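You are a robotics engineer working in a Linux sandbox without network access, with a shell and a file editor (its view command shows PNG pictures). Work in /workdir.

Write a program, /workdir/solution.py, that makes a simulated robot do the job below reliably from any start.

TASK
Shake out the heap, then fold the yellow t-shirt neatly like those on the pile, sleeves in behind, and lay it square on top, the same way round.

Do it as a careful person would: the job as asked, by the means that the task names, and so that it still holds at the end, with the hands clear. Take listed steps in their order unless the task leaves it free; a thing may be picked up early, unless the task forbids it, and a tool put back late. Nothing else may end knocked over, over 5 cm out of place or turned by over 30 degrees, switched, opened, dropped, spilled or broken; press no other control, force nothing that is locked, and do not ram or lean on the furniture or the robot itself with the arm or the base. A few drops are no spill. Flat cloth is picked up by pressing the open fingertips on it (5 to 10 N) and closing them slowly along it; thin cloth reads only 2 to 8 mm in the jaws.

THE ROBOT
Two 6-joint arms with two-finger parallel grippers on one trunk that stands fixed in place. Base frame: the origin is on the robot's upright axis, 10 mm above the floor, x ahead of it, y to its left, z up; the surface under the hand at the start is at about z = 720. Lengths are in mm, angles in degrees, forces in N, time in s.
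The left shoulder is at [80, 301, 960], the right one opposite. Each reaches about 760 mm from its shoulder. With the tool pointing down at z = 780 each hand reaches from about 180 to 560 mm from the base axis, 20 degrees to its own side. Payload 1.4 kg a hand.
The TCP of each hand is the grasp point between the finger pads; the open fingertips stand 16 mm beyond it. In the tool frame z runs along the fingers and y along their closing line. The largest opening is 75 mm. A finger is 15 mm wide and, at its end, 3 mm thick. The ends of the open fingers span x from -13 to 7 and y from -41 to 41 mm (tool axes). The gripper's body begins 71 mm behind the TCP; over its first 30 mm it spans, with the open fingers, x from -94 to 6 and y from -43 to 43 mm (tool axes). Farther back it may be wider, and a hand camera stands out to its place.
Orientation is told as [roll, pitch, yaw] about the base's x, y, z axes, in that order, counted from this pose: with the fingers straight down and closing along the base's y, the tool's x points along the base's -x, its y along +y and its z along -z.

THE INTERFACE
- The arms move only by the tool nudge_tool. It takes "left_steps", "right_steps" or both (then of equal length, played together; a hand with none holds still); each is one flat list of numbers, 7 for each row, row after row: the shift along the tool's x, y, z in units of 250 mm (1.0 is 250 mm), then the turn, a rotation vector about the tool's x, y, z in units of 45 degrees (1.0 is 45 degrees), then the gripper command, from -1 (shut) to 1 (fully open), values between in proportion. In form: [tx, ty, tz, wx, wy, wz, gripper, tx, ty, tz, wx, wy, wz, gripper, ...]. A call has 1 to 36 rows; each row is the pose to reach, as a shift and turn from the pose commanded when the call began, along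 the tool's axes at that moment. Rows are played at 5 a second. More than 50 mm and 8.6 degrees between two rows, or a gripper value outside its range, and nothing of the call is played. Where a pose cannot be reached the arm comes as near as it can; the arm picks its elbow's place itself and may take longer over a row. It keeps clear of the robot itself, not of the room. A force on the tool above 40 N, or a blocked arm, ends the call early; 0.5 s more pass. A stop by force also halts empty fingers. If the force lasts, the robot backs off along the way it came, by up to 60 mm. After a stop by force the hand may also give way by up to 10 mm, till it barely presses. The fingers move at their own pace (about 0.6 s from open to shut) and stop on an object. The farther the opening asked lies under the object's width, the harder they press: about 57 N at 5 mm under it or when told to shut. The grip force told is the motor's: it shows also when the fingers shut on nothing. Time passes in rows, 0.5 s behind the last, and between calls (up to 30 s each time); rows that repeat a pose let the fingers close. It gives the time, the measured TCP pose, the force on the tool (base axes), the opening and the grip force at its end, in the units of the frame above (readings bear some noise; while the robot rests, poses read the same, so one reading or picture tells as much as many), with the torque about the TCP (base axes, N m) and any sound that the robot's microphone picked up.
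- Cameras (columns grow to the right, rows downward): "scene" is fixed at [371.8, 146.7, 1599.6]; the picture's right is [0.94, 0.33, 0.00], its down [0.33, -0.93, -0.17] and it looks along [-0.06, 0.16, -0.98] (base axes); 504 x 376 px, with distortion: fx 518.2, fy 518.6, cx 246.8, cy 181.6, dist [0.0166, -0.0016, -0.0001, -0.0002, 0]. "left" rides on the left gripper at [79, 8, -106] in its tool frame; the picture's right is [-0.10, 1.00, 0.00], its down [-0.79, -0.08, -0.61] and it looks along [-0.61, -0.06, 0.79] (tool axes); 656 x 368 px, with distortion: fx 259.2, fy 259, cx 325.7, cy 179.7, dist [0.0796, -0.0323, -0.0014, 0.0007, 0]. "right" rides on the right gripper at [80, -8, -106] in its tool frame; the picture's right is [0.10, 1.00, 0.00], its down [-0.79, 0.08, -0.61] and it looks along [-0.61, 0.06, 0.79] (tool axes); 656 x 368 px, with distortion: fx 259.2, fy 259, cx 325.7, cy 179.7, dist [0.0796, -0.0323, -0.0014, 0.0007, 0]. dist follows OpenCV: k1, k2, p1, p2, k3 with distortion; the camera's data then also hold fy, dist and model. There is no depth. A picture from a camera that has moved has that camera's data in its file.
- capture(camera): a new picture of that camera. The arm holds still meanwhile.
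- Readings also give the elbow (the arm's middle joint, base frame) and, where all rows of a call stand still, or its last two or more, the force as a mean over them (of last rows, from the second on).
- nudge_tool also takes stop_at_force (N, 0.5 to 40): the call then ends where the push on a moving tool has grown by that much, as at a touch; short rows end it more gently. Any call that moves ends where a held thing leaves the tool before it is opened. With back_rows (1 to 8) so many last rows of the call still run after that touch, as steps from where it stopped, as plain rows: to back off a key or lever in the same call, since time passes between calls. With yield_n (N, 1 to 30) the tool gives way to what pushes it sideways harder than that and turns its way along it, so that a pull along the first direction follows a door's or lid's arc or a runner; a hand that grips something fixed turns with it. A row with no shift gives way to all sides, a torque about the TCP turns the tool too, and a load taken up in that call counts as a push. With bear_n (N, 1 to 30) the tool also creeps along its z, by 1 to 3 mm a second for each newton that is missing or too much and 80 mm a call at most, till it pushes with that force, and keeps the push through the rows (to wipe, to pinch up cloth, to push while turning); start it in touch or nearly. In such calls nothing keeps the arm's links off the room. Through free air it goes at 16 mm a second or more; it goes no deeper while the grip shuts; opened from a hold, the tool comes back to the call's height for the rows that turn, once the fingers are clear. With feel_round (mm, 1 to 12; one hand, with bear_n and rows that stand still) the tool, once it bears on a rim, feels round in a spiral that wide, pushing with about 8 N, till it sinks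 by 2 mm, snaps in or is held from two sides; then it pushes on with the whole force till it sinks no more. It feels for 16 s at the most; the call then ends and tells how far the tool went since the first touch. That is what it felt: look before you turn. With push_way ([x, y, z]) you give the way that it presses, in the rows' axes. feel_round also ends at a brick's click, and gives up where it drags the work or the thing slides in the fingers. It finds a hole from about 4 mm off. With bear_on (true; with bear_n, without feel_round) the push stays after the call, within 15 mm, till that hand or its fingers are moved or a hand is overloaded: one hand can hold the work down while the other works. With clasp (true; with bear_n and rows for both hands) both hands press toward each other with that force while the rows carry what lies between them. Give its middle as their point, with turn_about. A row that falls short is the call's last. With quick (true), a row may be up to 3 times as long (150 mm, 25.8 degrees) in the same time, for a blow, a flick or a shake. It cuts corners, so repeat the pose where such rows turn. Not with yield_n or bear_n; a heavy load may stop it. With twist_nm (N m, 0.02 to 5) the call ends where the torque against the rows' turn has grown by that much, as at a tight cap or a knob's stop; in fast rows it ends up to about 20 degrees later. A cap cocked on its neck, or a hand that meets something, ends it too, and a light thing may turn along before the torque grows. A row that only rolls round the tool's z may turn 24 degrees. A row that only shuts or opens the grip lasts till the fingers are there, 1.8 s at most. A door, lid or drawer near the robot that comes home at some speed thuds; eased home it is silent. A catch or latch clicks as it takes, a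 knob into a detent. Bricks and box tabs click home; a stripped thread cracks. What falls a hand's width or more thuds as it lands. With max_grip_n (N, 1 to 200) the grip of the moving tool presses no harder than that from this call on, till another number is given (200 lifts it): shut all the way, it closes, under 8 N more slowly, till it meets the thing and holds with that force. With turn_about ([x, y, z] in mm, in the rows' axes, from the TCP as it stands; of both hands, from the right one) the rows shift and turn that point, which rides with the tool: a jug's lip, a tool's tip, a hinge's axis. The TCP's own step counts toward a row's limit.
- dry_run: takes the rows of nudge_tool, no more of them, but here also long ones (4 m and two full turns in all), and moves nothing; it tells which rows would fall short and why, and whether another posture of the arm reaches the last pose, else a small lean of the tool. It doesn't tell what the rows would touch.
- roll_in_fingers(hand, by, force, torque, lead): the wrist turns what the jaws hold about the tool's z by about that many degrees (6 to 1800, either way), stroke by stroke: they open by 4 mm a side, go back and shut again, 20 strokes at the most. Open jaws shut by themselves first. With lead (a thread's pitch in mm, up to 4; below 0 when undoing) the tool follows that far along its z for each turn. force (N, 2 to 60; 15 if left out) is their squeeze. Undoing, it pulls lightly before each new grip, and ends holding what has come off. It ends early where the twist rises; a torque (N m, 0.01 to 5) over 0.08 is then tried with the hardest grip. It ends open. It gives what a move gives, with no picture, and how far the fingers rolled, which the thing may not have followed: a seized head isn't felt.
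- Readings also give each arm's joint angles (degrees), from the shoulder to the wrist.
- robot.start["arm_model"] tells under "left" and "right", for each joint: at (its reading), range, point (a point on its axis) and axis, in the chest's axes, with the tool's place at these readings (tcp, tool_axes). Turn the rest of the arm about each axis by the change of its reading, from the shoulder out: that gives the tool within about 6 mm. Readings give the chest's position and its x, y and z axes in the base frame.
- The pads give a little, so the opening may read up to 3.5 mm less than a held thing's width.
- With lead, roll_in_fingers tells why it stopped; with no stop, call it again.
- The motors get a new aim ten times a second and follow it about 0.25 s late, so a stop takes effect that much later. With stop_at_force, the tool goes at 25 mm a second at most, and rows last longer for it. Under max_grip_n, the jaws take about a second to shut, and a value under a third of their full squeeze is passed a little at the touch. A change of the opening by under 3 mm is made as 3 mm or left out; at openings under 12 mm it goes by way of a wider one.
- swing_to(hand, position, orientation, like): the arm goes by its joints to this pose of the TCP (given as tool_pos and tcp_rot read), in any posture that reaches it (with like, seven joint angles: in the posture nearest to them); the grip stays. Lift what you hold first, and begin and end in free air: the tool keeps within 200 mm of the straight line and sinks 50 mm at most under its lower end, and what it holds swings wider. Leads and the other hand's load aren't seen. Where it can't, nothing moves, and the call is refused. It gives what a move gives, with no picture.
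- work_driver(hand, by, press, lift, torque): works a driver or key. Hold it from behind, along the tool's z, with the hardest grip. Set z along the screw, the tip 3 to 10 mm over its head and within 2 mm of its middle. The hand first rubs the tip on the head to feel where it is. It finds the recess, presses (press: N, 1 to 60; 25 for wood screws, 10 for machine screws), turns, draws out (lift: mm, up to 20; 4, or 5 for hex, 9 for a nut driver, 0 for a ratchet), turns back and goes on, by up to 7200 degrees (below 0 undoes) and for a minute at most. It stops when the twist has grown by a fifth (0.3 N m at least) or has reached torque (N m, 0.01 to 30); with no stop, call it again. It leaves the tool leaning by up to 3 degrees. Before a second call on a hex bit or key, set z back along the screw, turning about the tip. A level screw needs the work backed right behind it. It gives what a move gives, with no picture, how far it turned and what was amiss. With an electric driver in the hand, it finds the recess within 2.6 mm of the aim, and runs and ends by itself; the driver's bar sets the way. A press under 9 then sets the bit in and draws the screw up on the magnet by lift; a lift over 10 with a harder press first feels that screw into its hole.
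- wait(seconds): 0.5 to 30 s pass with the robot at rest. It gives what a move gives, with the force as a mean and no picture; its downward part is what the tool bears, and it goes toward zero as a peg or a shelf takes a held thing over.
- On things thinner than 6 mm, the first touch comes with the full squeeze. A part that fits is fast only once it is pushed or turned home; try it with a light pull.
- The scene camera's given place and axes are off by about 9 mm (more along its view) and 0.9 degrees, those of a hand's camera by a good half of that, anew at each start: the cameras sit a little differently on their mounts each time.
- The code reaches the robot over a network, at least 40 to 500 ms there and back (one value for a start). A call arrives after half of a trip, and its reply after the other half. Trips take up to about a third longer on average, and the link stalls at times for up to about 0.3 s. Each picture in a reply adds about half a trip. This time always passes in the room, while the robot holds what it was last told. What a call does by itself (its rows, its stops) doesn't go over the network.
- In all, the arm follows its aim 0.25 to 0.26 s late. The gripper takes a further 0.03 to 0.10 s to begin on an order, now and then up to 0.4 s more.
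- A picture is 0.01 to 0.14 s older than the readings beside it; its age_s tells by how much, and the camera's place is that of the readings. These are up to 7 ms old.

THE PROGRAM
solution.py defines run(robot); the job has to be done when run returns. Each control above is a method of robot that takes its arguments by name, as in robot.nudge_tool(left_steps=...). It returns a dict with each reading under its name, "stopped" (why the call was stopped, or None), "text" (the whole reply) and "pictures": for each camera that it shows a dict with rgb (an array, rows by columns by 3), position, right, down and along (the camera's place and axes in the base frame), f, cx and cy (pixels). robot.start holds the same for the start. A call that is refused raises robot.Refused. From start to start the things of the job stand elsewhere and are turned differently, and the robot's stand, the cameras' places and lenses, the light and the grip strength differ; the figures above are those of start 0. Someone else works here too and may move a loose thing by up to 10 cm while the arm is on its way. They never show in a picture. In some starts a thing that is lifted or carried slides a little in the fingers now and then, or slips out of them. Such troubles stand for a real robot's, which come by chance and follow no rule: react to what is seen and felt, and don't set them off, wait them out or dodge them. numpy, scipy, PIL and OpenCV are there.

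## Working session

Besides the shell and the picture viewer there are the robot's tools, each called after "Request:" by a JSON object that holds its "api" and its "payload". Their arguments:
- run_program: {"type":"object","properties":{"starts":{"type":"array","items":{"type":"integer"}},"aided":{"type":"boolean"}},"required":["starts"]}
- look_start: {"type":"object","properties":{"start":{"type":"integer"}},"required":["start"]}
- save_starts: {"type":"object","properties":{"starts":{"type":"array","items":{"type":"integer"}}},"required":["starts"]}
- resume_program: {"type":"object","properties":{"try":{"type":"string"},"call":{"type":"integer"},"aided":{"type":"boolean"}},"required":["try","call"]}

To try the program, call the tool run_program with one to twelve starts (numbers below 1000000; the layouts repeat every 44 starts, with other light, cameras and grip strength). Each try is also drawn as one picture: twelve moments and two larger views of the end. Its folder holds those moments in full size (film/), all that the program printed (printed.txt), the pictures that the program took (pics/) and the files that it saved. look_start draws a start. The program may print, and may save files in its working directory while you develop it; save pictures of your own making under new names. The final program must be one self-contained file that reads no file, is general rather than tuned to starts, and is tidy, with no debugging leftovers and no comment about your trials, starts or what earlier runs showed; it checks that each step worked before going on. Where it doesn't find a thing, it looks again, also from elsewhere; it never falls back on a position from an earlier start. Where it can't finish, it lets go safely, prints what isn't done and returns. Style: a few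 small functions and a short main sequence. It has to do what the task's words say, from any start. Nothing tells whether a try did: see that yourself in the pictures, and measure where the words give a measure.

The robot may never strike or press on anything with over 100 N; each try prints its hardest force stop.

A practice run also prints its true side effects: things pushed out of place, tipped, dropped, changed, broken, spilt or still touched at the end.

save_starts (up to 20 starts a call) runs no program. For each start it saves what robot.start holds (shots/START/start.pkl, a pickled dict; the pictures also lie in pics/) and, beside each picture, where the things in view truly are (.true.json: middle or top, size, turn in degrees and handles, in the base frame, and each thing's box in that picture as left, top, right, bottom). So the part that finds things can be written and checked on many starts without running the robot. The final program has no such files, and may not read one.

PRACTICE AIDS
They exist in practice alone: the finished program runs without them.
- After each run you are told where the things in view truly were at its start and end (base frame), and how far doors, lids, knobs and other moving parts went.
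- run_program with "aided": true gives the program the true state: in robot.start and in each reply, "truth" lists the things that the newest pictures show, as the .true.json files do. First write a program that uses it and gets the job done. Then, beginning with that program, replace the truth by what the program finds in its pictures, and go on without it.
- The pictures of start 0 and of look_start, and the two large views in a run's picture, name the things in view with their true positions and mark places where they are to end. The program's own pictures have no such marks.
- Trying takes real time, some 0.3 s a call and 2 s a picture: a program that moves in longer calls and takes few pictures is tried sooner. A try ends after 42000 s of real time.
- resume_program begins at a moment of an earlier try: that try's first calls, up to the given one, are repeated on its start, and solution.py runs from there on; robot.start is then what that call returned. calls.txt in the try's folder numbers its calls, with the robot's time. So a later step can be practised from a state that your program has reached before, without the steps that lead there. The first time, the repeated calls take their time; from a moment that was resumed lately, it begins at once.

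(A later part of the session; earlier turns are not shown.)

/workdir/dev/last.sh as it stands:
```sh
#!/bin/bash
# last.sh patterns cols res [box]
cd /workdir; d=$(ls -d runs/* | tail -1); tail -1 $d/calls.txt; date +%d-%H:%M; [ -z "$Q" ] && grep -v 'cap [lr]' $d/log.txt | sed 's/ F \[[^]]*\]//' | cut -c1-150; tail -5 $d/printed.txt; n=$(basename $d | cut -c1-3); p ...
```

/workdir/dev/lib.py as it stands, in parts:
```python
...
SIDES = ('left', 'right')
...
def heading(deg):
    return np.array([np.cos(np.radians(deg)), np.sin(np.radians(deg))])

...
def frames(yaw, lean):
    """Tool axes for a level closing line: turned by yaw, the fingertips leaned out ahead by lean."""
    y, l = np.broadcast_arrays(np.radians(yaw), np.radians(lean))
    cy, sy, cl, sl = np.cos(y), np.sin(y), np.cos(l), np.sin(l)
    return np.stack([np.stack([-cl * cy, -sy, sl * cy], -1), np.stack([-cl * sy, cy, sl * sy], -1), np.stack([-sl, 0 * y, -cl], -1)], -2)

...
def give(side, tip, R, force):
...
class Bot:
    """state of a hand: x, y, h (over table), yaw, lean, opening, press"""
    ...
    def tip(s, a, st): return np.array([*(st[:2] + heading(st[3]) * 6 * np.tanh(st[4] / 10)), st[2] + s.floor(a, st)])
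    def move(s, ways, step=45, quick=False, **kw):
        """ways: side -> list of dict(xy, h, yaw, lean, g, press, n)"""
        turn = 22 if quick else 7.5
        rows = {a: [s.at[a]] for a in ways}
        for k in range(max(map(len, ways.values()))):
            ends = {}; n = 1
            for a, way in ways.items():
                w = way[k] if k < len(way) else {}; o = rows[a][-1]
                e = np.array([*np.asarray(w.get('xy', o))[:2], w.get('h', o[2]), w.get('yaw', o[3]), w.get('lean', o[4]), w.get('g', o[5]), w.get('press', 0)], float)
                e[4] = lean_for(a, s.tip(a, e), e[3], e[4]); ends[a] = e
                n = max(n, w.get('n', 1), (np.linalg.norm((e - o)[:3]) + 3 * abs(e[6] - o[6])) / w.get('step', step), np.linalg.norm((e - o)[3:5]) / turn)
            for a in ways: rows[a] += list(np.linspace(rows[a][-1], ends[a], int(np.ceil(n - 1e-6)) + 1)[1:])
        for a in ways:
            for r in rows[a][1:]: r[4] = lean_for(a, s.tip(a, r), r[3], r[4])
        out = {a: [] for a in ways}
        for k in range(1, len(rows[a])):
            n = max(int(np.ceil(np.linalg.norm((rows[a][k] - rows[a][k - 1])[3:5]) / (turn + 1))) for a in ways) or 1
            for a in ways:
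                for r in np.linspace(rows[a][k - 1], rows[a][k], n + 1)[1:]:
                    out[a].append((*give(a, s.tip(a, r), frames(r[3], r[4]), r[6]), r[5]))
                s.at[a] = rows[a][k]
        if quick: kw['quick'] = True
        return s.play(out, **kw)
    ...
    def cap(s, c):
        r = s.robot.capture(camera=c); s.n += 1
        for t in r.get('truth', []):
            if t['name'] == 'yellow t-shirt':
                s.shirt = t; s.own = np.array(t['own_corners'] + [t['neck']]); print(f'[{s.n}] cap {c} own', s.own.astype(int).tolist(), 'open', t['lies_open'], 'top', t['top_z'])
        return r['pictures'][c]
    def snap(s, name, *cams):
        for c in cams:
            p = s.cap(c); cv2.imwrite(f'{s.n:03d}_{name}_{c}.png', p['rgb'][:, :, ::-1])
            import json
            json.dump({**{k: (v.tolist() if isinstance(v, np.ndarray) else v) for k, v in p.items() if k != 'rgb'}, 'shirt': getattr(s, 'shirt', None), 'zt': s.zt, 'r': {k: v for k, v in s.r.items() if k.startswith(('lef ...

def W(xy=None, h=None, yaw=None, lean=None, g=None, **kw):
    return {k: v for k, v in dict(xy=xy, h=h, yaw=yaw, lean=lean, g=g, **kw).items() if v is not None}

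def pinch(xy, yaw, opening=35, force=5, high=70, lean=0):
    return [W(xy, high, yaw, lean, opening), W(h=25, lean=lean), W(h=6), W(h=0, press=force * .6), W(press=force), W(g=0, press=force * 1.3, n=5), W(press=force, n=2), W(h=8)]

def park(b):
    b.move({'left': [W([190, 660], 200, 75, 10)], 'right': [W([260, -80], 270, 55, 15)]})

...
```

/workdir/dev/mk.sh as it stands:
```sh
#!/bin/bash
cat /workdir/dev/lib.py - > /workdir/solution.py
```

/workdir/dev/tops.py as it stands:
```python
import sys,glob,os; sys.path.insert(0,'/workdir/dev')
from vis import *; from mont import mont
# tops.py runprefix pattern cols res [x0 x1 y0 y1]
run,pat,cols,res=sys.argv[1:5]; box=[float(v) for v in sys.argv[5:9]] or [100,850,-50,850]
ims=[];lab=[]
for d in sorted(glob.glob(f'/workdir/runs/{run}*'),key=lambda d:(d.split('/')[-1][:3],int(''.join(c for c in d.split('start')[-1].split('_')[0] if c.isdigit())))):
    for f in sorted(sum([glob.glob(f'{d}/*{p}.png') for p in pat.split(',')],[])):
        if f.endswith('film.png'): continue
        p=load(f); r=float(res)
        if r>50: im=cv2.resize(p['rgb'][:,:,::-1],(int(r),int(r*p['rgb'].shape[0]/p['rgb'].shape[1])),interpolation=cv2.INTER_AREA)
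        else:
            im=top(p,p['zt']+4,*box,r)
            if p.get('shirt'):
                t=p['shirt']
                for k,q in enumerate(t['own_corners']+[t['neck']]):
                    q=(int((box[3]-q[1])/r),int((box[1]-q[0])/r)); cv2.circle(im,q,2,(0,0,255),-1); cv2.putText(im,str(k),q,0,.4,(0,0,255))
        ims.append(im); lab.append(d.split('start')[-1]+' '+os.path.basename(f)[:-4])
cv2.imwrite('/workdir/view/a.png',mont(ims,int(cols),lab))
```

```bash
cd /workdir && dev/last.sh f_left,f_scene 4 1.5 180 720 100 700
```

```text
38 77.8 s capture
04-00:53
[1] cap scene own [[617, 545, 726], [643, 279, 726], [342, 196, 735], [341, 561, 726], [244, 411, 739]] open 0.84 top 772.0
   cannot reach left [ 400.  330. 1026.] 90.0
   cannot reach left [ 379.  365. 1016.] 88.50161512724628
   cannot reach left [ 400.  330. 1026.] 90.0
[2 t=54.4 w=2 n=10 over=0.7] l tip [ 376.  379. 1012.] err [-24.  49. -15.] g 71.1 
     ! left hand out of reach, approached as far as the arm can: row 9 (row 9: joint 4 at its end (1 is at the shoulder); short by 11.0 mm and 1.0 deg
[4 t=56.9 w=3 n=8 over=0.9] l tip [188. 661. 927.] err [-4. -4.  0.] g 71.1 
[4 t=56.9 w=3 n=8 over=0.9] r tip [263. -75. 996.] err [ 0.  1. -0.] g 34.9 
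[5] cap scene own [[617, 545, 726], [643, 279, 726], [342, 196, 735], [341, 561, 726], [244, 411, 739]] open 0.84 top 772.0
[6 t=62.9 w=26 n=23 over=1.4] r tip [289. 278. 767.] err [-2.  1. -5.] g 3.6 
[6 t=62.9 w=26 n=23 over=1.4] l tip [277. 539. 763.] err [-3. -6. -3.] g 2.6 
[7 t=66.5 w=52 n=15 over=0.6] r tip [ 292.  227. 1193.] err [-2.  2. -7.] g 3.6 
[7 t=66.5 w=52 n=15 over=0.6] l tip [ 296.  496. 1189.] err [ 0. -1. -6.] g 2.6 
[8 t=68.9 w=68 n=9 over=0.6] r tip [278. 247. 740.] err [ 0.  2. -0.] g 3.6 
[8 t=68.9 w=68 n=9 over=0.6] l tip [277. 514. 736.] err [-4. -3.  0.] g 2.6 
[9 t=70.6 w=77 n=5 over=0.7] l tip [257. 514. 803.] err [-3. -3. -3.] g 35.4 
[9 t=70.6 w=77 n=5 over=0.7] r tip [256. 243. 804.] err [-2. -2. -6.] g 35.4 
[10 t=73.0 w=78 n=9 over=0.6] l tip [191. 661. 926.] err [-0. -3. -1.] g 35.4 
[10 t=73.0 w=78 n=9 over=0.6] r tip [262. -73. 997.] err [-1.  2.  1.] g 35.4 
   cannot reach left [ 400.  330. 1026.] 90.0
   cannot reach left [ 377.  367. 1015.] 88.33333333333333
   cannot reach left [ 400.  330. 1026.] 90.0
[11 t=75.3 w=80 n=9 over=0.5] l tip [ 374.  371. 1010.] err [-26.  41. -16.] g 70.4 
     ! left hand out of reach, approached as far as the arm can: row 8 (row 8: joint 4 at its end (1 is at the shoulder); short by 8.0 mm and 1.0 degr
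[13 t=77.7 w=82 n=8 over=0.8] l tip [189. 664. 927.] err [-2.  0.  0.] g 70.4 
[13 t=77.7 w=82 n=8 over=0.8] r tip [262. -73. 997.] err [-1.  2.  1.] g 35.4 
[14] cap scene own [[632, 529, 726], [626, 215, 726], [342, 182, 736], [329, 541, 726], [247, 393, 733]] open 0.87 top 766.0
```

View /workdir/view/a.png

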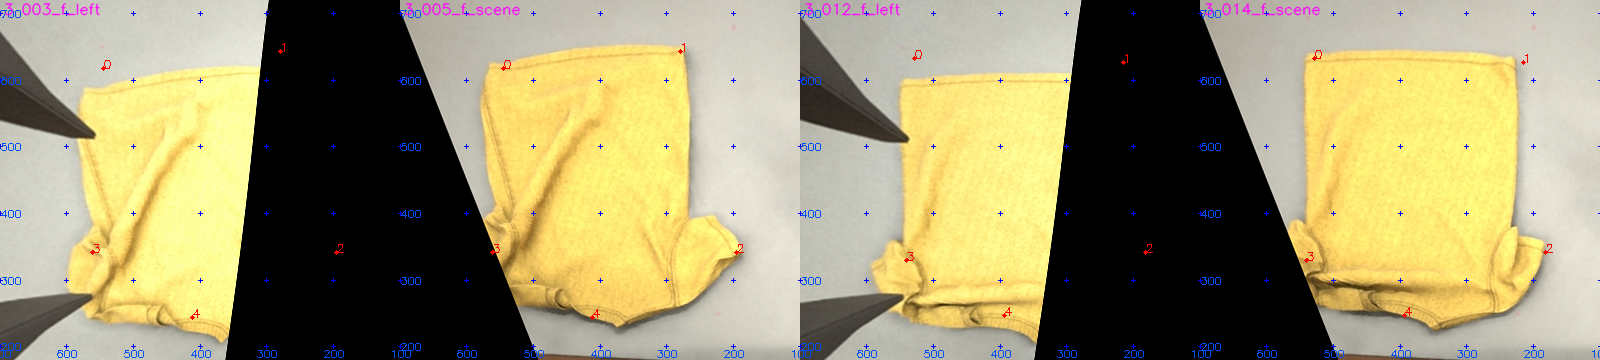

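```bash
cd /workdir && dev/mk.sh <<'E'
def main(robot):
    b=Bot(robot,724); c=b.own
    o=np.array([633,373.]); U=heading(178); V=np.array([U[1],-U[0]])
    P=lambda u,v:o+u*U+v*V
    def carry(p,q,yaw=0,high=.5,op=36,via=None):
        way=pinch(p,yaw,op,4,high=60)
        if via is not None: way.append(W(via,14,step=20)); p=via
        r=np.linalg.norm(q-p)/2; e=(q-p)/r/2
        for t in (30,60,90,120,150): way.append(W(p+(q-p)*(1-np.cos(np.radians(t)))/2,10+high*r*np.sin(np.radians(t)),lean=0,step=30))
        b.move({'left':way+[W(q,20,lean=0,n=2)]})
        b.move({'left':[W(q+4*e,20,g=30,n=3),W(q+25*e,28),W(h=70),W([220,680],150,70,10)]}); b.snap('f','scene')
    carry(P(305,-170),P(290,12),via=P(290,-200))
    carry(P(310,185),P(290,-12),via=P(290,205))
E
```

```text
(no output)
```

Request:
{"api": "resume_program", "payload": {"try": "019_start3", "call": 38, "aided": true}}

```text
start 3: the program ran to its end; ended at 102 s after 7 calls; force stops 0; side effects: none; picture: runs/020_start3/film.png
truly, at the start (base frame, mm): yellow t-shirt middle [459.0, 178.0, 757.0], its own corners (two of the hem, then the upper outer ends) [[459.0, 257.0, 726.0], [464.0, 184.0, 726.0], [358.0, 134.0, 726.0], [539.0, 227.0, 726.0]], the middle of its top edge [431.0, 95.0, 730.0], 20% lying open; folded yellow t-shirt middle [391.0, -192.0, 756.0], turned -77.0 degrees; folded yellow t-shirt middle [401.0, -181.0, 735.0], turned -80.0 degrees
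truly, at the end (base frame, mm): yellow t-shirt middle [418.0, 389.0, 736.0], its own corners (two of the hem, then the upper outer ends) [[623.0, 527.0, 732.0], [586.0, 226.0, 727.0], [364.0, 365.0, 744.0], [338.0, 392.0, 752.0]], the middle of its top edge [246.0, 390.0, 730.0], 53% lying open; folded yellow t-shirt middle [391.0, -192.0, 756.0], turned -77.0 degrees; folded yellow t-shirt middle [401.0, -181.0, 735.0], turned -80.0 degrees
```

```bash
cd /workdir && dev/last.sh f_left,f_scene 2 1.5 180 720 100 700
```

```text
45 102.1 s capture
04-00:57
[1] cap scene own [[632, 529, 726], [626, 215, 726], [342, 182, 736], [329, 541, 726], [247, 393, 733]] open 0.87 top 766.0
[2 t=86.8 w=43 n=36 over=1.8] l tip [342. 396. 749.] err [-1.  1.  3.] g 3.2 
[3 t=90.5 w=58 n=15 over=0.7] l tip [225. 682. 878.] err [ 4. -2.  1.] g 30.3 
[4] cap scene own [[622, 527, 726], [587, 225, 727], [364, 371, 751], [323, 541, 726], [247, 371, 731]] open 0.64 top 765.0
[5 t=98.3 w=90 n=35 over=0.8] l tip [345. 371. 750.] err [ 2. -0.  4.] g 2.2 
[6 t=102.0 w=105 n=15 over=0.7] l tip [223. 685. 879.] err [1. 1. 2.] g 30.4 
[7] cap scene own [[623, 527, 732], [586, 226, 727], [364, 365, 744], [338, 392, 752], [246, 390, 730]] open 0.53 top 775.0
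```

View /workdir/view/a.png

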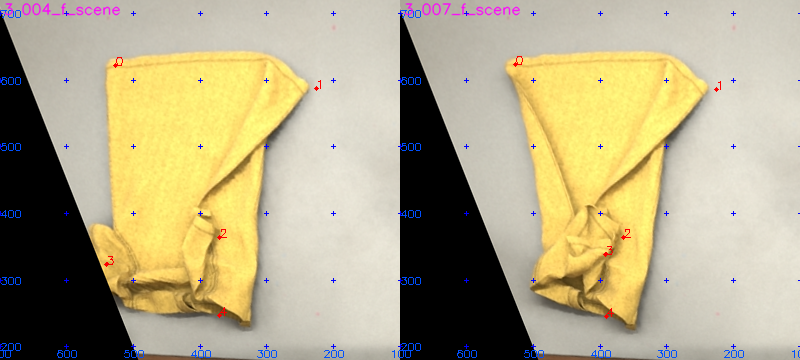

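```bash
cd /workdir && dev/mk.sh <<'E'
def main(robot):
    b=Bot(robot,724); c=b.own
    o=np.array([633,378.]); U=heading(177); V=np.array([U[1],-U[0]])
    P=lambda u,v:o+u*U+v*V
    def carry(p,q,yaw=0,high=.7,op=32,via=None):
        way=pinch(p,yaw,op,4,high=60)
        r=np.linalg.norm(q-p)/2; e=(q-p)/r/2
        for t in (30,60,90,120,150): way.append(W(p+(q-p)*(1-np.cos(np.radians(t)))/2,10+high*r*np.sin(np.radians(t)),lean=0,step=30))
        b.move({'left':way+[W(q,14,lean=0,n=2)]})
        b.move({'left':[W(q+4*e,14,g=30,n=3),W(q+25*e,22),W(h=70),W([220,680],150,70,10)]})
    carry(np.array([588,250.]),P(18,-42))
    carry(np.array([610,508.]),P(18,42)); b.snap('f','scene')
    b.move({'right':pinch([268,322],72,36,4)+[W(h=40)],'left':pinch([285,462],-10,36,4)+[W(h=40)]})
    d=135
    pc=np.array([391,-192.]); A=heading(13); 
    def pair(pts,ang,yr,yl,**kw):
        B=heading(ang+90)*d/2
        b.move({'right':[W(p-B,h,yr,0) for p,h in pts],'left':[W(p+B,h,yl,0) for p,h in pts]},**kw)
    a=np.array
    pair([(a([320,360]),150),(a([400,320]),300),(a([440,260]),450)],0,62,-10,step=35)
    pair([(pc+A*110,480)],13,62,-10,step=35); b.snap('f','scene')
    pair([(pc+A*125,450),(pc+A*125,449),(pc+A*125,448),(pc+A*125,430),(pc+A*85,405),(pc-A*95,225)],13,62,-10,step=25); b.snap('f','scene')
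    pair([(pc-A*60,180),(pc,130),(pc+A*60,85),(pc+A*85,68)],13,62,-10,step=25)
    b.move({s:[W(g=35,h=69,n=3),W(b.at[s][:2]+25*A,80),W(h=140)] for s in SIDES})
    b.move({'left':[W([330,300],250,0,10)],'right':[W([330,-210],240,13,0,75)]}); b.snap('f','right')
E
```

```text
(no output)
```

Request:
{"api": "resume_program", "payload": {"try": "020_start3", "call": 45, "aided": true}}

```text
start 3: the program ran to its end; ended at 147 s after 16 calls; force stops 0; side effects: none; picture: runs/021_start3/film.png
truly, at the start (base frame, mm): yellow t-shirt middle [459.0, 178.0, 757.0], its own corners (two of the hem, then the upper outer ends) [[459.0, 257.0, 726.0], [464.0, 184.0, 726.0], [358.0, 134.0, 726.0], [539.0, 227.0, 726.0]], the middle of its top edge [431.0, 95.0, 730.0], 20% lying open; folded yellow t-shirt middle [391.0, -192.0, 756.0], turned -77.0 degrees; folded yellow t-shirt middle [401.0, -181.0, 735.0], turned -80.0 degrees
truly, at the end (base frame, mm): yellow t-shirt middle [368.0, -146.0, 783.0], its own corners (two of the hem, then the upper outer ends) [[482.0, -165.0, 789.0], [484.0, -78.0, 726.0], [400.0, -141.0, 772.0], [318.0, -204.0, 774.0]], the middle of its top edge [270.0, -182.0, 766.0], 25% lying open; folded yellow t-shirt middle [391.0, -192.0, 756.0], turned -77.0 degrees; folded yellow t-shirt middle [401.0, -181.0, 735.0], turned -80.0 degrees; laundry basket middle [695.0, -147.0, 767.0], turned -93.0 degrees
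```

```bash
cd /workdir && dev/last.sh f_right,f_scene 4 400
```

```text
61 146.9 s capture
04-01:05
[1] cap scene own [[623, 527, 732], [586, 226, 727], [364, 365, 744], [338, 392, 752], [246, 390, 730]] open 0.53 top 775.0
[2 t=109.4 w=29 n=32 over=0.9] l tip [620. 336. 746.] err [ 1. -1.  2.] g 2.9 
[3 t=113.7 w=42 n=18 over=0.7] l tip [223. 685. 877.] err [ 2.  1. -0.] g 30.1 
[4 t=120.1 w=92 n=29 over=0.6] l tip [623. 422. 740.] err [-0.  1. -4.] g 3.2 
[5 t=124.4 w=110 n=18 over=0.7] l tip [224. 681. 878.] err [ 2. -3.  1.] g 30.4 
[6] cap scene own [[627, 415, 742], [613, 329, 740], [366, 367, 744], [340, 393, 752], [247, 390, 730]] open 0.45 top 775.0
[7 t=130.0 w=149 n=24 over=0.8] r tip [265. 321. 759.] err [ -5.  -7. -14.] g 0.0 
[7 t=130.0 w=149 n=24 over=0.8] l tip [284. 460. 765.] err [-1. -2. -1.] g 4.2 
[8 t=133.7 w=178 n=14 over=0.9] r tip [ 446.  198. 1173.] err [ 3.  0. -8.] g 0.0 
[8 t=133.7 w=178 n=14 over=0.9] l tip [ 447.  329. 1172.] err [ 1.  3. -4.] g 4.2 
[9 t=136.9 w=210 n=13 over=0.6] r tip [ 517. -232. 1206.] err [ 1. -4. -2.] g 0.0 
[9 t=136.9 w=210 n=13 over=0.6] l tip [ 490. -101. 1211.] err [1. 2. 1.] g 4.2 
[10] cap scene own [[569, -156, 948], [484, -129, 820], [467, -147, 903], [504, -151, 1192], [485, -158, 1159]] open 0.1 top 1250.0
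[11 t=141.4 w=250 n=18 over=0.9] r tip [ 326. -277.  961.] err [13.  2. 11.] g 0.0 
[11 t=141.4 w=250 n=18 over=0.9] l tip [ 299. -149.  962.] err [10. -0.  9.] g 4.2 
     ! right hand out of reach, approached as far as the arm can: row 18 (row 18: the arm would meet the other arm; short by 19.0 mm and 4.0 degrees)
[12] cap scene own [[488, -171, 791], [484, -78, 726], [400, -141, 772], [313, -200, 916], [298, -194, 887]] open 0.19 top 983.0
[13 t=142.4 w=260 n=12 over=-1.4] r tip [ 326. -278.  960.] err [-163.  -39.  165.] g 0.0 stopped in row 2 (left hand): the arm was blocked (hand on t
[13 t=142.4 w=260 n=12 over=-1.4] l tip [ 300. -148.  962.] err [-164.  -40.  164.] g 4.2 stopped in row 2 (left hand): the arm was blocked (hand on t
     ! left hand out of reach, approached as far as the arm can: row 1 (row 1: the arm would meet the other arm; short by 11.0 mm and 1.0 degrees)
     ! right hand out of reach, approached as far as the arm can: row 1 (row 1: the arm would meet the other arm; short by 12.0 mm and 1.0 degrees)
     ! stopped in row 2 (left hand): the arm was blocked (hand on the other arm); the commanded pose is now the measured one
[14 t=143.8 w=273 n=7 over=0.0] l tip [ 307. -153.  943.] err [-24. -10.  74.] g 8.5 
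[14 t=143.8 w=273 n=7 over=0.0] r tip [ 328. -285.  949.] err [-22. -15.  83.] g 10.0 
     ! right hand out of reach, approached as far as the arm can: row 1 (row 1: the arm would meet the other arm; short by 33.0 mm and 1.0 degrees)
[15 t=146.8 w=299 n=11 over=0.8] l tip [ 311.  294. 1028.] err [-24.  -6.  52.] g 35.5 
[15 t=146.8 w=299 n=11 over=0.8] r tip [ 327. -202.  973.] err [-3.  8.  7.] g 75.0 
```

View /workdir/view/a.png

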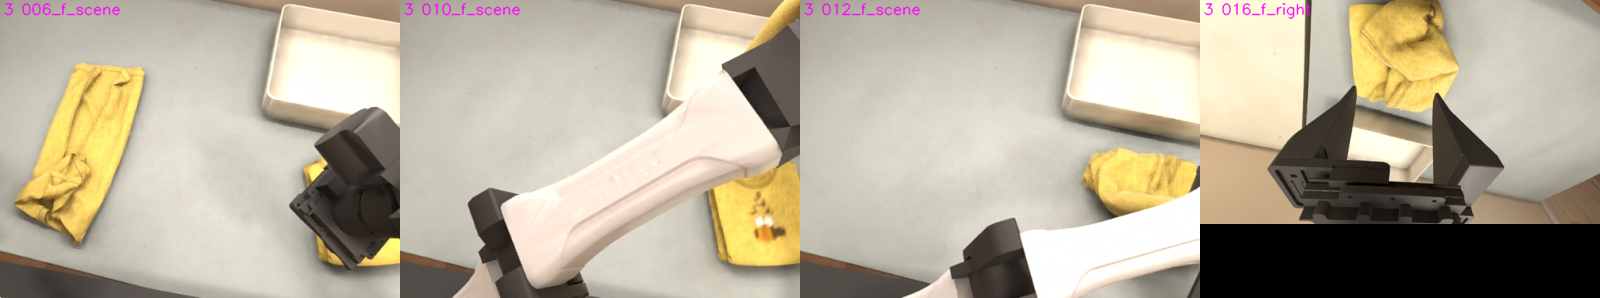

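```bash
cd /workdir && dev/mk.sh <<'E'
def main(robot):
    b=Bot(robot,724); c=b.own
    b.move({'right':pinch([268,340],74,36,5)+[W(h=40)],'left':pinch([285,465],-10,36,4)+[W(h=40)]})
    if b.r['right_gripper_width']<1: return
    d=130
    pc=np.array([391,-192.]); A=heading(13); 
    def pair(pts,ang,yr,yl,**kw):
        B=heading(ang+90)*d/2
        b.move({'right':[W(p-B,h,yr,38) for p,h in pts],'left':[W(p+B,h,yl,0) for p,h in pts]},**kw)
    a=np.array
    pair([(a([320,360]),150),(a([400,320]),300),(a([440,260]),450)],0,62,-10,step=35)
    pair([(pc+A*110,480)],13,62,-10,step=35); b.snap('f','scene')
    pair([(pc+A*125,450),(pc+A*125,449),(pc+A*125,448),(pc+A*125,430),(pc+A*85,405),(pc-A*95,225)],13,62,-10,step=25); b.cap('scene')
    pair([(pc-A*60,180),(pc,130),(pc+A*60,85),(pc+A*85,68)],13,62,-10,step=25)
    b.move({s:[W(g=35,h=69,n=3),W(b.at[s][:2]+25*A,80),W(h=140)] for s in SIDES})
    b.move({'left':[W([330,300],250,0,10)]}); b.move({'right':[W([360,-200],200,13,0,75)]}); b.snap('f','right')
    b.move({'right':[W([300,-480],250,0,10)]}); b.snap('f','scene')
E
python3 dev/tops.py 021 006_f_scene 1 1.0 200 680 270 530; cp view/a.png view/b.png
```

```text
(no output)
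```

Request:
{"api": "resume_program", "payload": {"try": "021_start3", "call": 51, "aided": true}}

```text
start 3: the program ran to its end; ended at 125 s after 2 calls; force stops 0; side effects: none; picture: runs/022_start3/film.png
truly, at the start (base frame, mm): yellow t-shirt middle [459.0, 178.0, 757.0], its own corners (two of the hem, then the upper outer ends) [[459.0, 257.0, 726.0], [464.0, 184.0, 726.0], [358.0, 134.0, 726.0], [539.0, 227.0, 726.0]], the middle of its top edge [431.0, 95.0, 730.0], 20% lying open; folded yellow t-shirt middle [391.0, -192.0, 756.0], turned -77.0 degrees; folded yellow t-shirt middle [401.0, -181.0, 735.0], turned -80.0 degrees
truly, at the end (base frame, mm): yellow t-shirt middle [421.0, 392.0, 736.0], its own corners (two of the hem, then the upper outer ends) [[627.0, 415.0, 742.0], [613.0, 329.0, 740.0], [366.0, 367.0, 744.0], [340.0, 393.0, 752.0]], the middle of its top edge [247.0, 390.0, 730.0], 45% lying open; folded yellow t-shirt middle [391.0, -192.0, 756.0], turned -77.0 degrees; folded yellow t-shirt middle [401.0, -181.0, 735.0], turned -80.0 degrees
CRASH
```

```bash
cd /workdir && dev/last.sh f_right,f_scene 3 440; python3 -c "
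import cv2,numpy as np
a=cv2.imread('view/a.png');b=cv2.imread('view/b.png');h=max(len(a),len(b))
cv2.imwrite('view/a.png',np.hstack([np.pad(i,((0,h-len(i)),(0,0),(0,0))) for i in (b,a)]))"
```

```text
52 124.7 s capture
04-01:07
[1] cap scene own [[627, 415, 742], [613, 329, 740], [366, 367, 744], [340, 393, 752], [247, 390, 730]] open 0.45 top 775.0
Traceback (most recent call last):
  File "solution.py", line 162, in run
    try: main(robot)
         ~~~~^^^^^^^
  File "solution.py", line 167, in main
    b.move({'right':pinch([268,340],74,36,5)+[W(h=40)],'left':pinch([285,465],-10,36,4)+[W(h=40)]})
    ~~~~~~^^^^^^^^^^^^^^^^^^^^^^^^^^^^^^^^^^^^^^^^^^^^^^^^^^^^^^^^^^^^^^^^^^^^^^^^^^^^^^^^^^^^^^^^^
  File "solution.py", line 116, in move
    return s.play(out, **kw)
           ~~~~~~^^^^^^^^^^^
  File "solution.py", line 130, in play
    s.r = s.robot.nudge_tool(**args, **kw); s.n += 1
          ~~~~~~~~~~~~~~~~~~^^^^^^^^^^^^^^
Refused: row 23 steps farther than a row can; nothing moved

CRASHTraceback (most recent call last):
  File "/workdir/dev/tops.py", line 18, in <module>
    cv2.imwrite('/workdir/view/a.png',mont(ims,int(cols),lab))
                                      ~~~~^^^^^^^^^^^^^^^^^^^
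  File "/workdir/dev/mont.py", line 11, in mont
    H=max(i.shape[0] for i in out);W=max(i.shape[1] for i in out)
ValueError: max() iterable argument is empty
```

View /workdir/view/a.png

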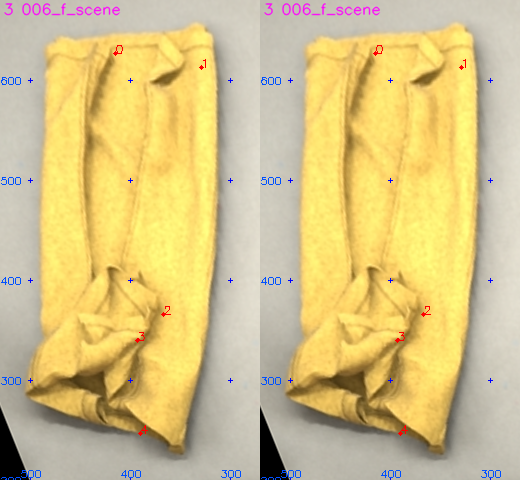

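```bash
cd /workdir && python3 - <<'E'
for f in ('dev/lib.py','solution.py'):
    s=open(f).read()
    old=s[s.index("            n = max(int(np.ceil(np.linalg.norm((rows[a][k] - rows[a][k - 1])[3:5])"):]
    old=old[:old.index('\n')]
    s=s.replace(old,'''            n = 1
            for a in ways:
                (p0, R0), (p1, R1) = [give(a, s.tip(a, r), frames(r[3], r[4]), r[6]) for r in rows[a][k - 1:k + 1]]
                n = max(n, int(np.ceil(max(np.linalg.norm(p1 - p0) / (144 if quick else 46), np.degrees(Rot.from_matrix(R0.T @ R1).magnitude()) / (turn + .7)))))''')
    s=s.replace("pinch([268,340],74","pinch([266,346],74")
    open(f,'w').write(s)
E
```

```text
(no output)
```

Request:
{"api": "resume_program", "payload": {"try": "021_start3", "call": 51, "aided": true}}

```text
start 3: the program ran to its end; ended at 164 s after 14 calls; force stops 0; side effects: none; picture: runs/023_start3/film.png
truly, at the start (base frame, mm): yellow t-shirt middle [459.0, 178.0, 757.0], its own corners (two of the hem, then the upper outer ends) [[459.0, 257.0, 726.0], [464.0, 184.0, 726.0], [358.0, 134.0, 726.0], [539.0, 227.0, 726.0]], the middle of its top edge [431.0, 95.0, 730.0], 20% lying open; folded yellow t-shirt middle [391.0, -192.0, 756.0], turned -77.0 degrees; folded yellow t-shirt middle [401.0, -181.0, 735.0], turned -80.0 degrees
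truly, at the end (base frame, mm): yellow t-shirt middle [421.0, -166.0, 782.0], its own corners (two of the hem, then the upper outer ends) [[421.0, -73.0, 742.0], [517.0, -168.0, 746.0], [389.0, -282.0, 795.0], [478.0, -169.0, 776.0]], the middle of its top edge [457.0, -196.0, 807.0], 26% lying open; folded yellow t-shirt middle [391.0, -192.0, 756.0], turned -77.0 degrees; folded yellow t-shirt middle [401.0, -181.0, 735.0], turned -80.0 degrees
```

```bash
cd /workdir && dev/last.sh f_right,f_scene 3 500
```

```text
65 164.1 s capture
04-01:14
[1] cap scene own [[627, 415, 742], [613, 329, 740], [366, 367, 744], [340, 393, 752], [247, 390, 730]] open 0.45 top 775.0
[2 t=130.4 w=36 n=25 over=0.9] r tip [266. 349. 765.] err [-2. -3. -8.] g 2.0 
[2 t=130.4 w=36 n=25 over=0.9] l tip [280. 464. 763.] err [-5. -1. -2.] g 3.7 
[3 t=134.0 w=79 n=14 over=0.8] r tip [ 444.  202. 1175.] err [ 1.  2. -7.] g 1.9 
[3 t=134.0 w=79 n=14 over=0.8] l tip [ 443.  328. 1176.] err [-2.  4. -1.] g 3.7 
[4 t=137.2 w=109 n=13 over=0.6] r tip [ 515. -228. 1206.] err [-0. -3. -1.] g 1.9 
[4 t=137.2 w=109 n=13 over=0.6] l tip [ 487. -103. 1208.] err [-3.  2. -3.] g 3.7 
[5] cap scene own [[545, -96, 943], [508, -177, 829], [546, -231, 1075], [527, -151, 1208], [480, -185, 1184]] open 0.12 top 1251.0
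[6 t=141.7 w=163 n=18 over=0.9] r tip [ 315. -269.  952.] err [-1.  2.  2.] g 1.9 
[6 t=141.7 w=163 n=18 over=0.9] l tip [ 294. -151.  960.] err [ 4. -0.  6.] g 3.7 
[7] cap scene own [[426, -75, 755], [516, -168, 745], [366, -289, 821], [337, -204, 915], [277, -233, 945]] open 0.3 top 988.0
[8 t=144.9 w=218 n=12 over=0.8] r tip [ 484. -231.  796.] err [-7.  0.  0.] g 1.9 
[8 t=144.9 w=218 n=12 over=0.8] l tip [ 463. -116.  805.] err [-2. -5.  7.] g 3.7 
[9 t=156.6 w=364 n=6 over=10.5] l tip [ 492. -101.  869.] err [ 2.  4. -1.] g 34.9 
[9 t=156.6 w=364 n=6 over=10.5] r tip [ 514. -227.  862.] err [-2. -1. -6.] g 34.9 
[10 t=159.2 w=372 n=10 over=0.6] l tip [334. 303. 973.] err [-0.  3. -2.] g 34.9 
[11 t=161.7 w=373 n=9 over=0.7] r tip [ 358. -203.  926.] err [-2. -3. -0.] g 75.0 
[13 t=164.0 w=375 n=7 over=0.9] r tip [ 304. -482.  977.] err [-1. -2.  2.] g 75.0 
[14] cap scene own [[421, -73, 742], [517, -168, 746], [389, -282, 795], [478, -169, 776], [457, -196, 807]] open 0.26 top 828.0
```

View /workdir/view/a.png

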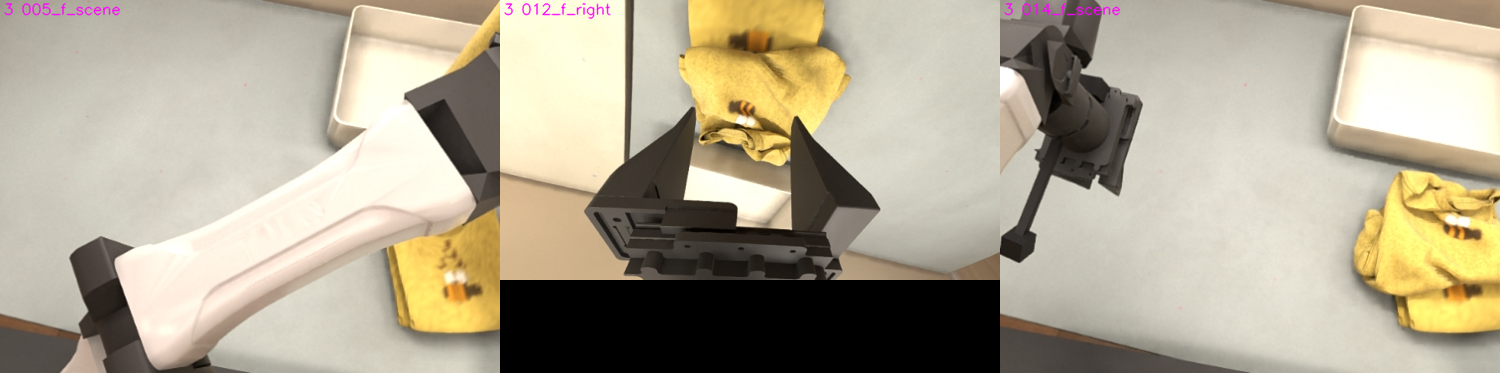

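```bash
cd /workdir
dev/mk.sh <<'E'
def main(robot):
    b=Bot(robot,733); c=b.own
    o=(c[0]+c[1])[:2]/2+[4,-3]; U=c[4][:2]-o; U/=np.linalg.norm(U); V=np.array([-U[1],U[0]])
    P=lambda u,v:o+u*U+v*V
    def carry(p,q,yaw=0,high=.5,op=32):
        r=np.linalg.norm(q-p)/2; e=(q-p)/r/2
        way=pinch(p,yaw,op,4,high=60)
        for t in (30,60,90,120,150): way.append(W(p+(q-p)*(1-np.cos(np.radians(t)))/2,8+high*r*np.sin(np.radians(t)),lean=0,step=30))
        b.move({'left':way+[W(q,16,lean=0,n=2)]})
        b.move({'left':[W(q+4*e,14,g=24,n=2),W(q+45*e,12,step=20),W(h=70)]}); b.cap('scene')
    def look(): b.move({'left':[W([220,680],150,70,10)]}); b.snap('f','scene')
    carry(P(280,-195),P(280,3))
    carry(P(280,182),P(280,5))
    look()
    for k,sg in ((0,-1),(1,1)):
        if (b.own[k,:2]-o)@V*sg>60: carry(b.own[k,:2]+18*U-sg*18*V,P(18,sg*48),high=.7,op=28); look()
    b.move({'left':pinch(P(22,62),-10,42),'right':pinch(P(28,-64),70,42)})
    def pair(pts,**kw):
        b.move({'left':[W(P(u,64),h,-10,0) for u,h in pts],'right':[W(P(u,-64),h,66,38) for u,h in pts]},**kw)
    pair([(5,50),(-5,120),(-5,200),(50,185),(110,145),(150,95),(170,50)],step=30)
    b.move({a:[W(g=35,h=48,n=2),W(b.at[a][:2]+[20,0],50),W(h=110)] for a in SIDES})
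    park(b); b.snap('f','scene')
E
```

```text
(no output)
```

Request:
{"api": "resume_program", "payload": {"try": "009_start2", "call": 26, "aided": true}}

```text
start 2: the program ran to its end; ended at 114 s after 20 calls; force stops 0; side effects: none; picture: runs/024_start2/film.png
truly, at the start (base frame, mm): yellow t-shirt middle [433.0, 175.0, 765.0], its own corners (two of the hem, then the upper outer ends) [[429.0, 96.0, 735.0], [428.0, 168.0, 734.0], [536.0, 213.0, 734.0], [351.0, 129.0, 734.0]], the middle of its top edge [465.0, 256.0, 738.0], 20% lying open; folded yellow t-shirt middle [338.0, -150.0, 764.0], turned -115.0 degrees; folded yellow t-shirt middle [348.0, -148.0, 743.0], turned -118.0 degrees
truly, at the end (base frame, mm): yellow t-shirt middle [431.0, 380.0, 750.0], its own corners (two of the hem, then the upper outer ends) [[410.0, 347.0, 789.0], [417.0, 455.0, 780.0], [437.0, 413.0, 748.0], [446.0, 342.0, 743.0]], the middle of its top edge [553.0, 347.0, 736.0], 29% lying open; folded yellow t-shirt middle [338.0, -150.0, 764.0], turned -115.0 degrees; folded yellow t-shirt middle [348.0, -148.0, 743.0], turned -118.0 degrees
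```

```bash
cd /workdir && dev/last.sh f_scene 4 1.2 180 720 180 580
```

```text
46 114.1 s capture
04-01:27
[1] cap scene own [[260, 227, 735], [268, 539, 742], [586, 589, 741], [571, 140, 737], [682, 369, 735]] open 0.96 top 761.0
[2 t=69.0 w=35 n=36 over=1.4] l tip [548. 371. 764.] err [-1.  2.  2.] g 2.8 
[3 t=70.1 w=46 n=1 over=0.9] l tip [547. 378. 752.] err [-2.  3. -1.] g 2.8 
[4 t=72.4 w=61 n=7 over=0.9] l tip [552. 423. 804.] err [-1.  2. -3.] g 24.2 
[5] cap scene own [[253, 341, 749], [272, 539, 743], [588, 590, 743], [576, 355, 746], [680, 363, 736]] open 0.73 top 765.0
[6 t=78.9 w=97 n=26 over=1.3] l tip [549. 383. 754.] err [-1.  6.  0.] g 2.2 
[7 t=81.3 w=120 n=7 over=1.0] l tip [547. 338. 803.] err [-2.  5. -5.] g 23.5 
[8] cap scene own [[253, 345, 748], [287, 479, 752], [559, 398, 750], [575, 331, 745], [680, 348, 736]] open 0.53 top 768.0
[9 t=84.9 w=123 n=11 over=1.4] l tip [217. 686. 883.] err [-4.  2. -3.] g 23.5 
[10] cap scene own [[253, 345, 748], [287, 479, 752], [559, 398, 750], [575, 331, 745], [680, 348, 736]] open 0.53 top 768.0
[11 t=92.0 w=162 n=29 over=1.3] l tip [283. 432. 749.] err [-4.  4. -2.] g 0.0 
[12 t=94.3 w=175 n=7 over=0.9] l tip [265. 391. 802.] err [-2.  3. -2.] g 24.0 
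[13] cap scene own [[253, 345, 748], [280, 466, 750], [559, 398, 750], [575, 331, 745], [680, 348, 736]] open 0.53 top 768.0
[14 t=97.6 w=178 n=10 over=1.3] l tip [218. 687. 884.] err [-3.  3. -2.] g 24.0 
[15] cap scene own [[253, 345, 748], [280, 466, 750], [559, 398, 750], [575, 331, 745], [680, 348, 736]] open 0.53 top 768.0
[16 t=104.0 w=219 n=24 over=1.6] l tip [289. 444. 740.] err [-2.  2. -3.] g 3.0 
[16 t=104.0 w=219 n=24 over=1.6] r tip [294. 323. 760.] err [-2.  2. 10.] g 1.8 
[17 t=108.5 w=274 n=18 over=0.9] l tip [436. 445. 785.] err [-3.  5. -0.] g 3.0 
[17 t=108.5 w=274 n=18 over=0.9] r tip [434. 316. 804.] err [-4. -1. 10.] g 1.8 
[18 t=110.5 w=296 n=5 over=1.0] l tip [457. 443. 839.] err [-3.  3. -7.] g 35.5 
[18 t=110.5 w=296 n=5 over=1.0] r tip [457. 311. 850.] err [-1. -6. -5.] g 35.5 
[19 t=113.8 w=299 n=12 over=0.9] l tip [190. 667. 935.] err [-1.  3. -1.] g 35.5 
[19 t=113.8 w=299 n=12 over=0.9] r tip [ 264.  -78. 1011.] err [ 1. -3.  6.] g 35.5 
[20] cap scene own [[410, 347, 789], [417, 455, 780], [437, 413, 748], [446, 342, 743], [553, 347, 736]] open 0.29 top 800.0
```

View /workdir/view/a.png

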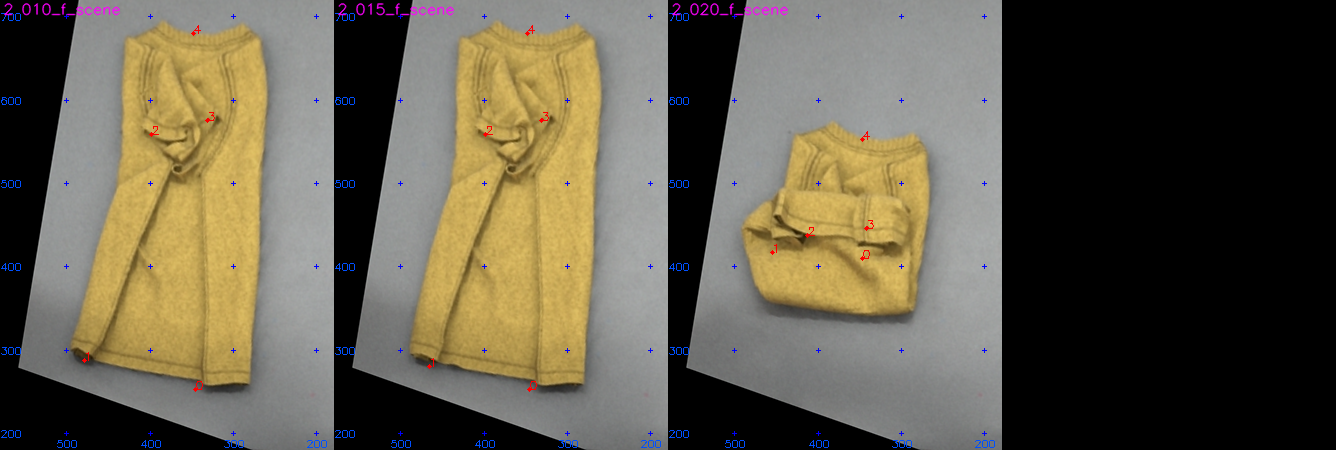

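```bash
cd /workdir && dev/mk.sh <<'E'
def main(robot):
    b=Bot(robot,733); c=b.own
    p=np.array([440,368.])
    b.move({'left':[W(p,120,-60,0,75),W(h=40,lean=0),W(h=12,n=3)]})
    b.move({'left':[W(h=12,g=60,n=2),W(yaw=0,lean=0)]}); b.cap('scene')
    b.move({'left':[W(p+[-30,-60],yaw=60,lean=0),W(yaw=40,lean=0),W(g=75,h=13,n=2),W(h=100)]})
    park(b); b.snap('f','scene')
E
```

```text
(no output)
```

Request:
{"api": "resume_program", "payload": {"try": "024_start2", "call": 46, "aided": true}}

```text
start 2: the program ran to its end; ended at 132 s after 7 calls; force stops 0; side effects: none; picture: runs/025_start2/film.png
truly, at the start (base frame, mm): yellow t-shirt middle [433.0, 175.0, 765.0], its own corners (two of the hem, then the upper outer ends) [[429.0, 96.0, 735.0], [428.0, 168.0, 734.0], [536.0, 213.0, 734.0], [351.0, 129.0, 734.0]], the middle of its top edge [465.0, 256.0, 738.0], 20% lying open; folded yellow t-shirt middle [338.0, -150.0, 764.0], turned -115.0 degrees; folded yellow t-shirt middle [348.0, -148.0, 743.0], turned -118.0 degrees
truly, at the end (base frame, mm): yellow t-shirt middle [402.0, 310.0, 748.0], its own corners (two of the hem, then the upper outer ends) [[435.0, 294.0, 764.0], [333.0, 304.0, 788.0], [365.0, 314.0, 747.0], [442.0, 323.0, 743.0]], the middle of its top edge [448.0, 428.0, 736.0], 28% lying open; folded yellow t-shirt middle [338.0, -150.0, 764.0], turned -115.0 degrees; folded yellow t-shirt middle [348.0, -148.0, 743.0], turned -118.0 degrees
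```

```bash
cd /workdir && dev/last.sh f_scene 1 1.2 180 720 130 580; grep ' F ' runs/025*/log.txt | head -3
```

```text
53 131.3 s capture
04-01:33
[1] cap scene own [[410, 347, 789], [417, 455, 780], [437, 413, 748], [446, 342, 743], [553, 347, 736]] open 0.29 top 800.0
[2 t=120.3 w=10 n=24 over=1.4] l tip [440. 366. 752.] err [ 0. -2.  5.] g 75.0 
[3 t=123.7 w=44 n=10 over=1.4] l tip [440. 366. 748.] err [-0. -2.  0.] g 60.0 
[4] cap scene own [[444, 335, 745], [387, 429, 788], [411, 405, 746], [461, 347, 742], [552, 397, 736]] open 0.28 top 801.0
[5 t=128.1 w=108 n=15 over=1.4] l tip [410. 310. 830.] err [ 0.  2. -5.] g 75.0 
[6 t=131.0 w=113 n=10 over=0.9] l tip [191. 664. 934.] err [-1.  0. -1.] g 75.0 
[6 t=131.0 w=113 n=10 over=0.9] r tip [ 263.  -78. 1003.] err [-0. -2. -2.] g 35.5 
[7] cap scene own [[435, 294, 764], [333, 304, 788], [365, 314, 747], [442, 323, 743], [448, 428, 736]] open 0.28 top 800.0
[2 t=120.3 w=10 n=24 over=1.4] l tip [440. 366. 752.] err [ 0. -2.  5.] F [-0.4, 0.3, 2.0] g 75.0 
[3 t=123.7 w=44 n=10 over=1.4] l tip [440. 366. 748.] err [-0. -2.  0.] F [2.4, 0.9, 0.1] g 60.0 
[5 t=128.1 w=108 n=15 over=1.4] l tip [410. 310. 830.] err [ 0.  2. -5.] F [0.3, -0.4, -1.3] g 75.0 
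```

View /workdir/view/a.png

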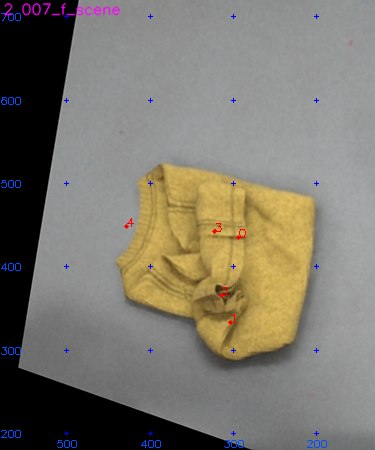

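```bash
cd /workdir; dev/mk.sh <<'E'
def main(robot):
    b=Bot(robot,733); c=b.own
    p=np.array([405,305.]); q=np.array([350,280.])
    b.move({'left':[W(p,120,-65,0,75),W(h=40,lean=0),W(h=12,n=3)]})
    b.move({'left':[W(h=12,g=70,n=1),W(q,yaw=65,lean=0),W(yaw=55,lean=0),W(g=75,h=13,n=1),W(h=100)]})
    park(b); b.snap('f','scene')
E
```

```text
(no output)
```

Request:
{"api": "resume_program", "payload": {"try": "025_start2", "call": 53, "aided": true}}

```text
start 2: the program ran to its end; ended at 152 s after 5 calls; force stops 0; side effects: none; picture: runs/026_start2/film.png
truly, at the start (base frame, mm): yellow t-shirt middle [433.0, 175.0, 765.0], its own corners (two of the hem, then the upper outer ends) [[429.0, 96.0, 735.0], [428.0, 168.0, 734.0], [536.0, 213.0, 734.0], [351.0, 129.0, 734.0]], the middle of its top edge [465.0, 256.0, 738.0], 20% lying open; folded yellow t-shirt middle [338.0, -150.0, 764.0], turned -115.0 degrees; folded yellow t-shirt middle [348.0, -148.0, 743.0], turned -118.0 degrees
truly, at the end (base frame, mm): yellow t-shirt middle [336.0, 281.0, 747.0], its own corners (two of the hem, then the upper outer ends) [[349.0, 299.0, 773.0], [308.0, 231.0, 792.0], [317.0, 249.0, 747.0], [341.0, 321.0, 744.0]], the middle of its top edge [254.0, 376.0, 736.0], 29% lying open; folded yellow t-shirt middle [338.0, -150.0, 764.0], turned -115.0 degrees; folded yellow t-shirt middle [348.0, -148.0, 743.0], turned -118.0 degrees
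```

```bash
cd /workdir && Q=1 dev/last.sh f_scene 1 1.0 180 520 130 450
```

```text
58 151.5 s capture
04-01:38
```

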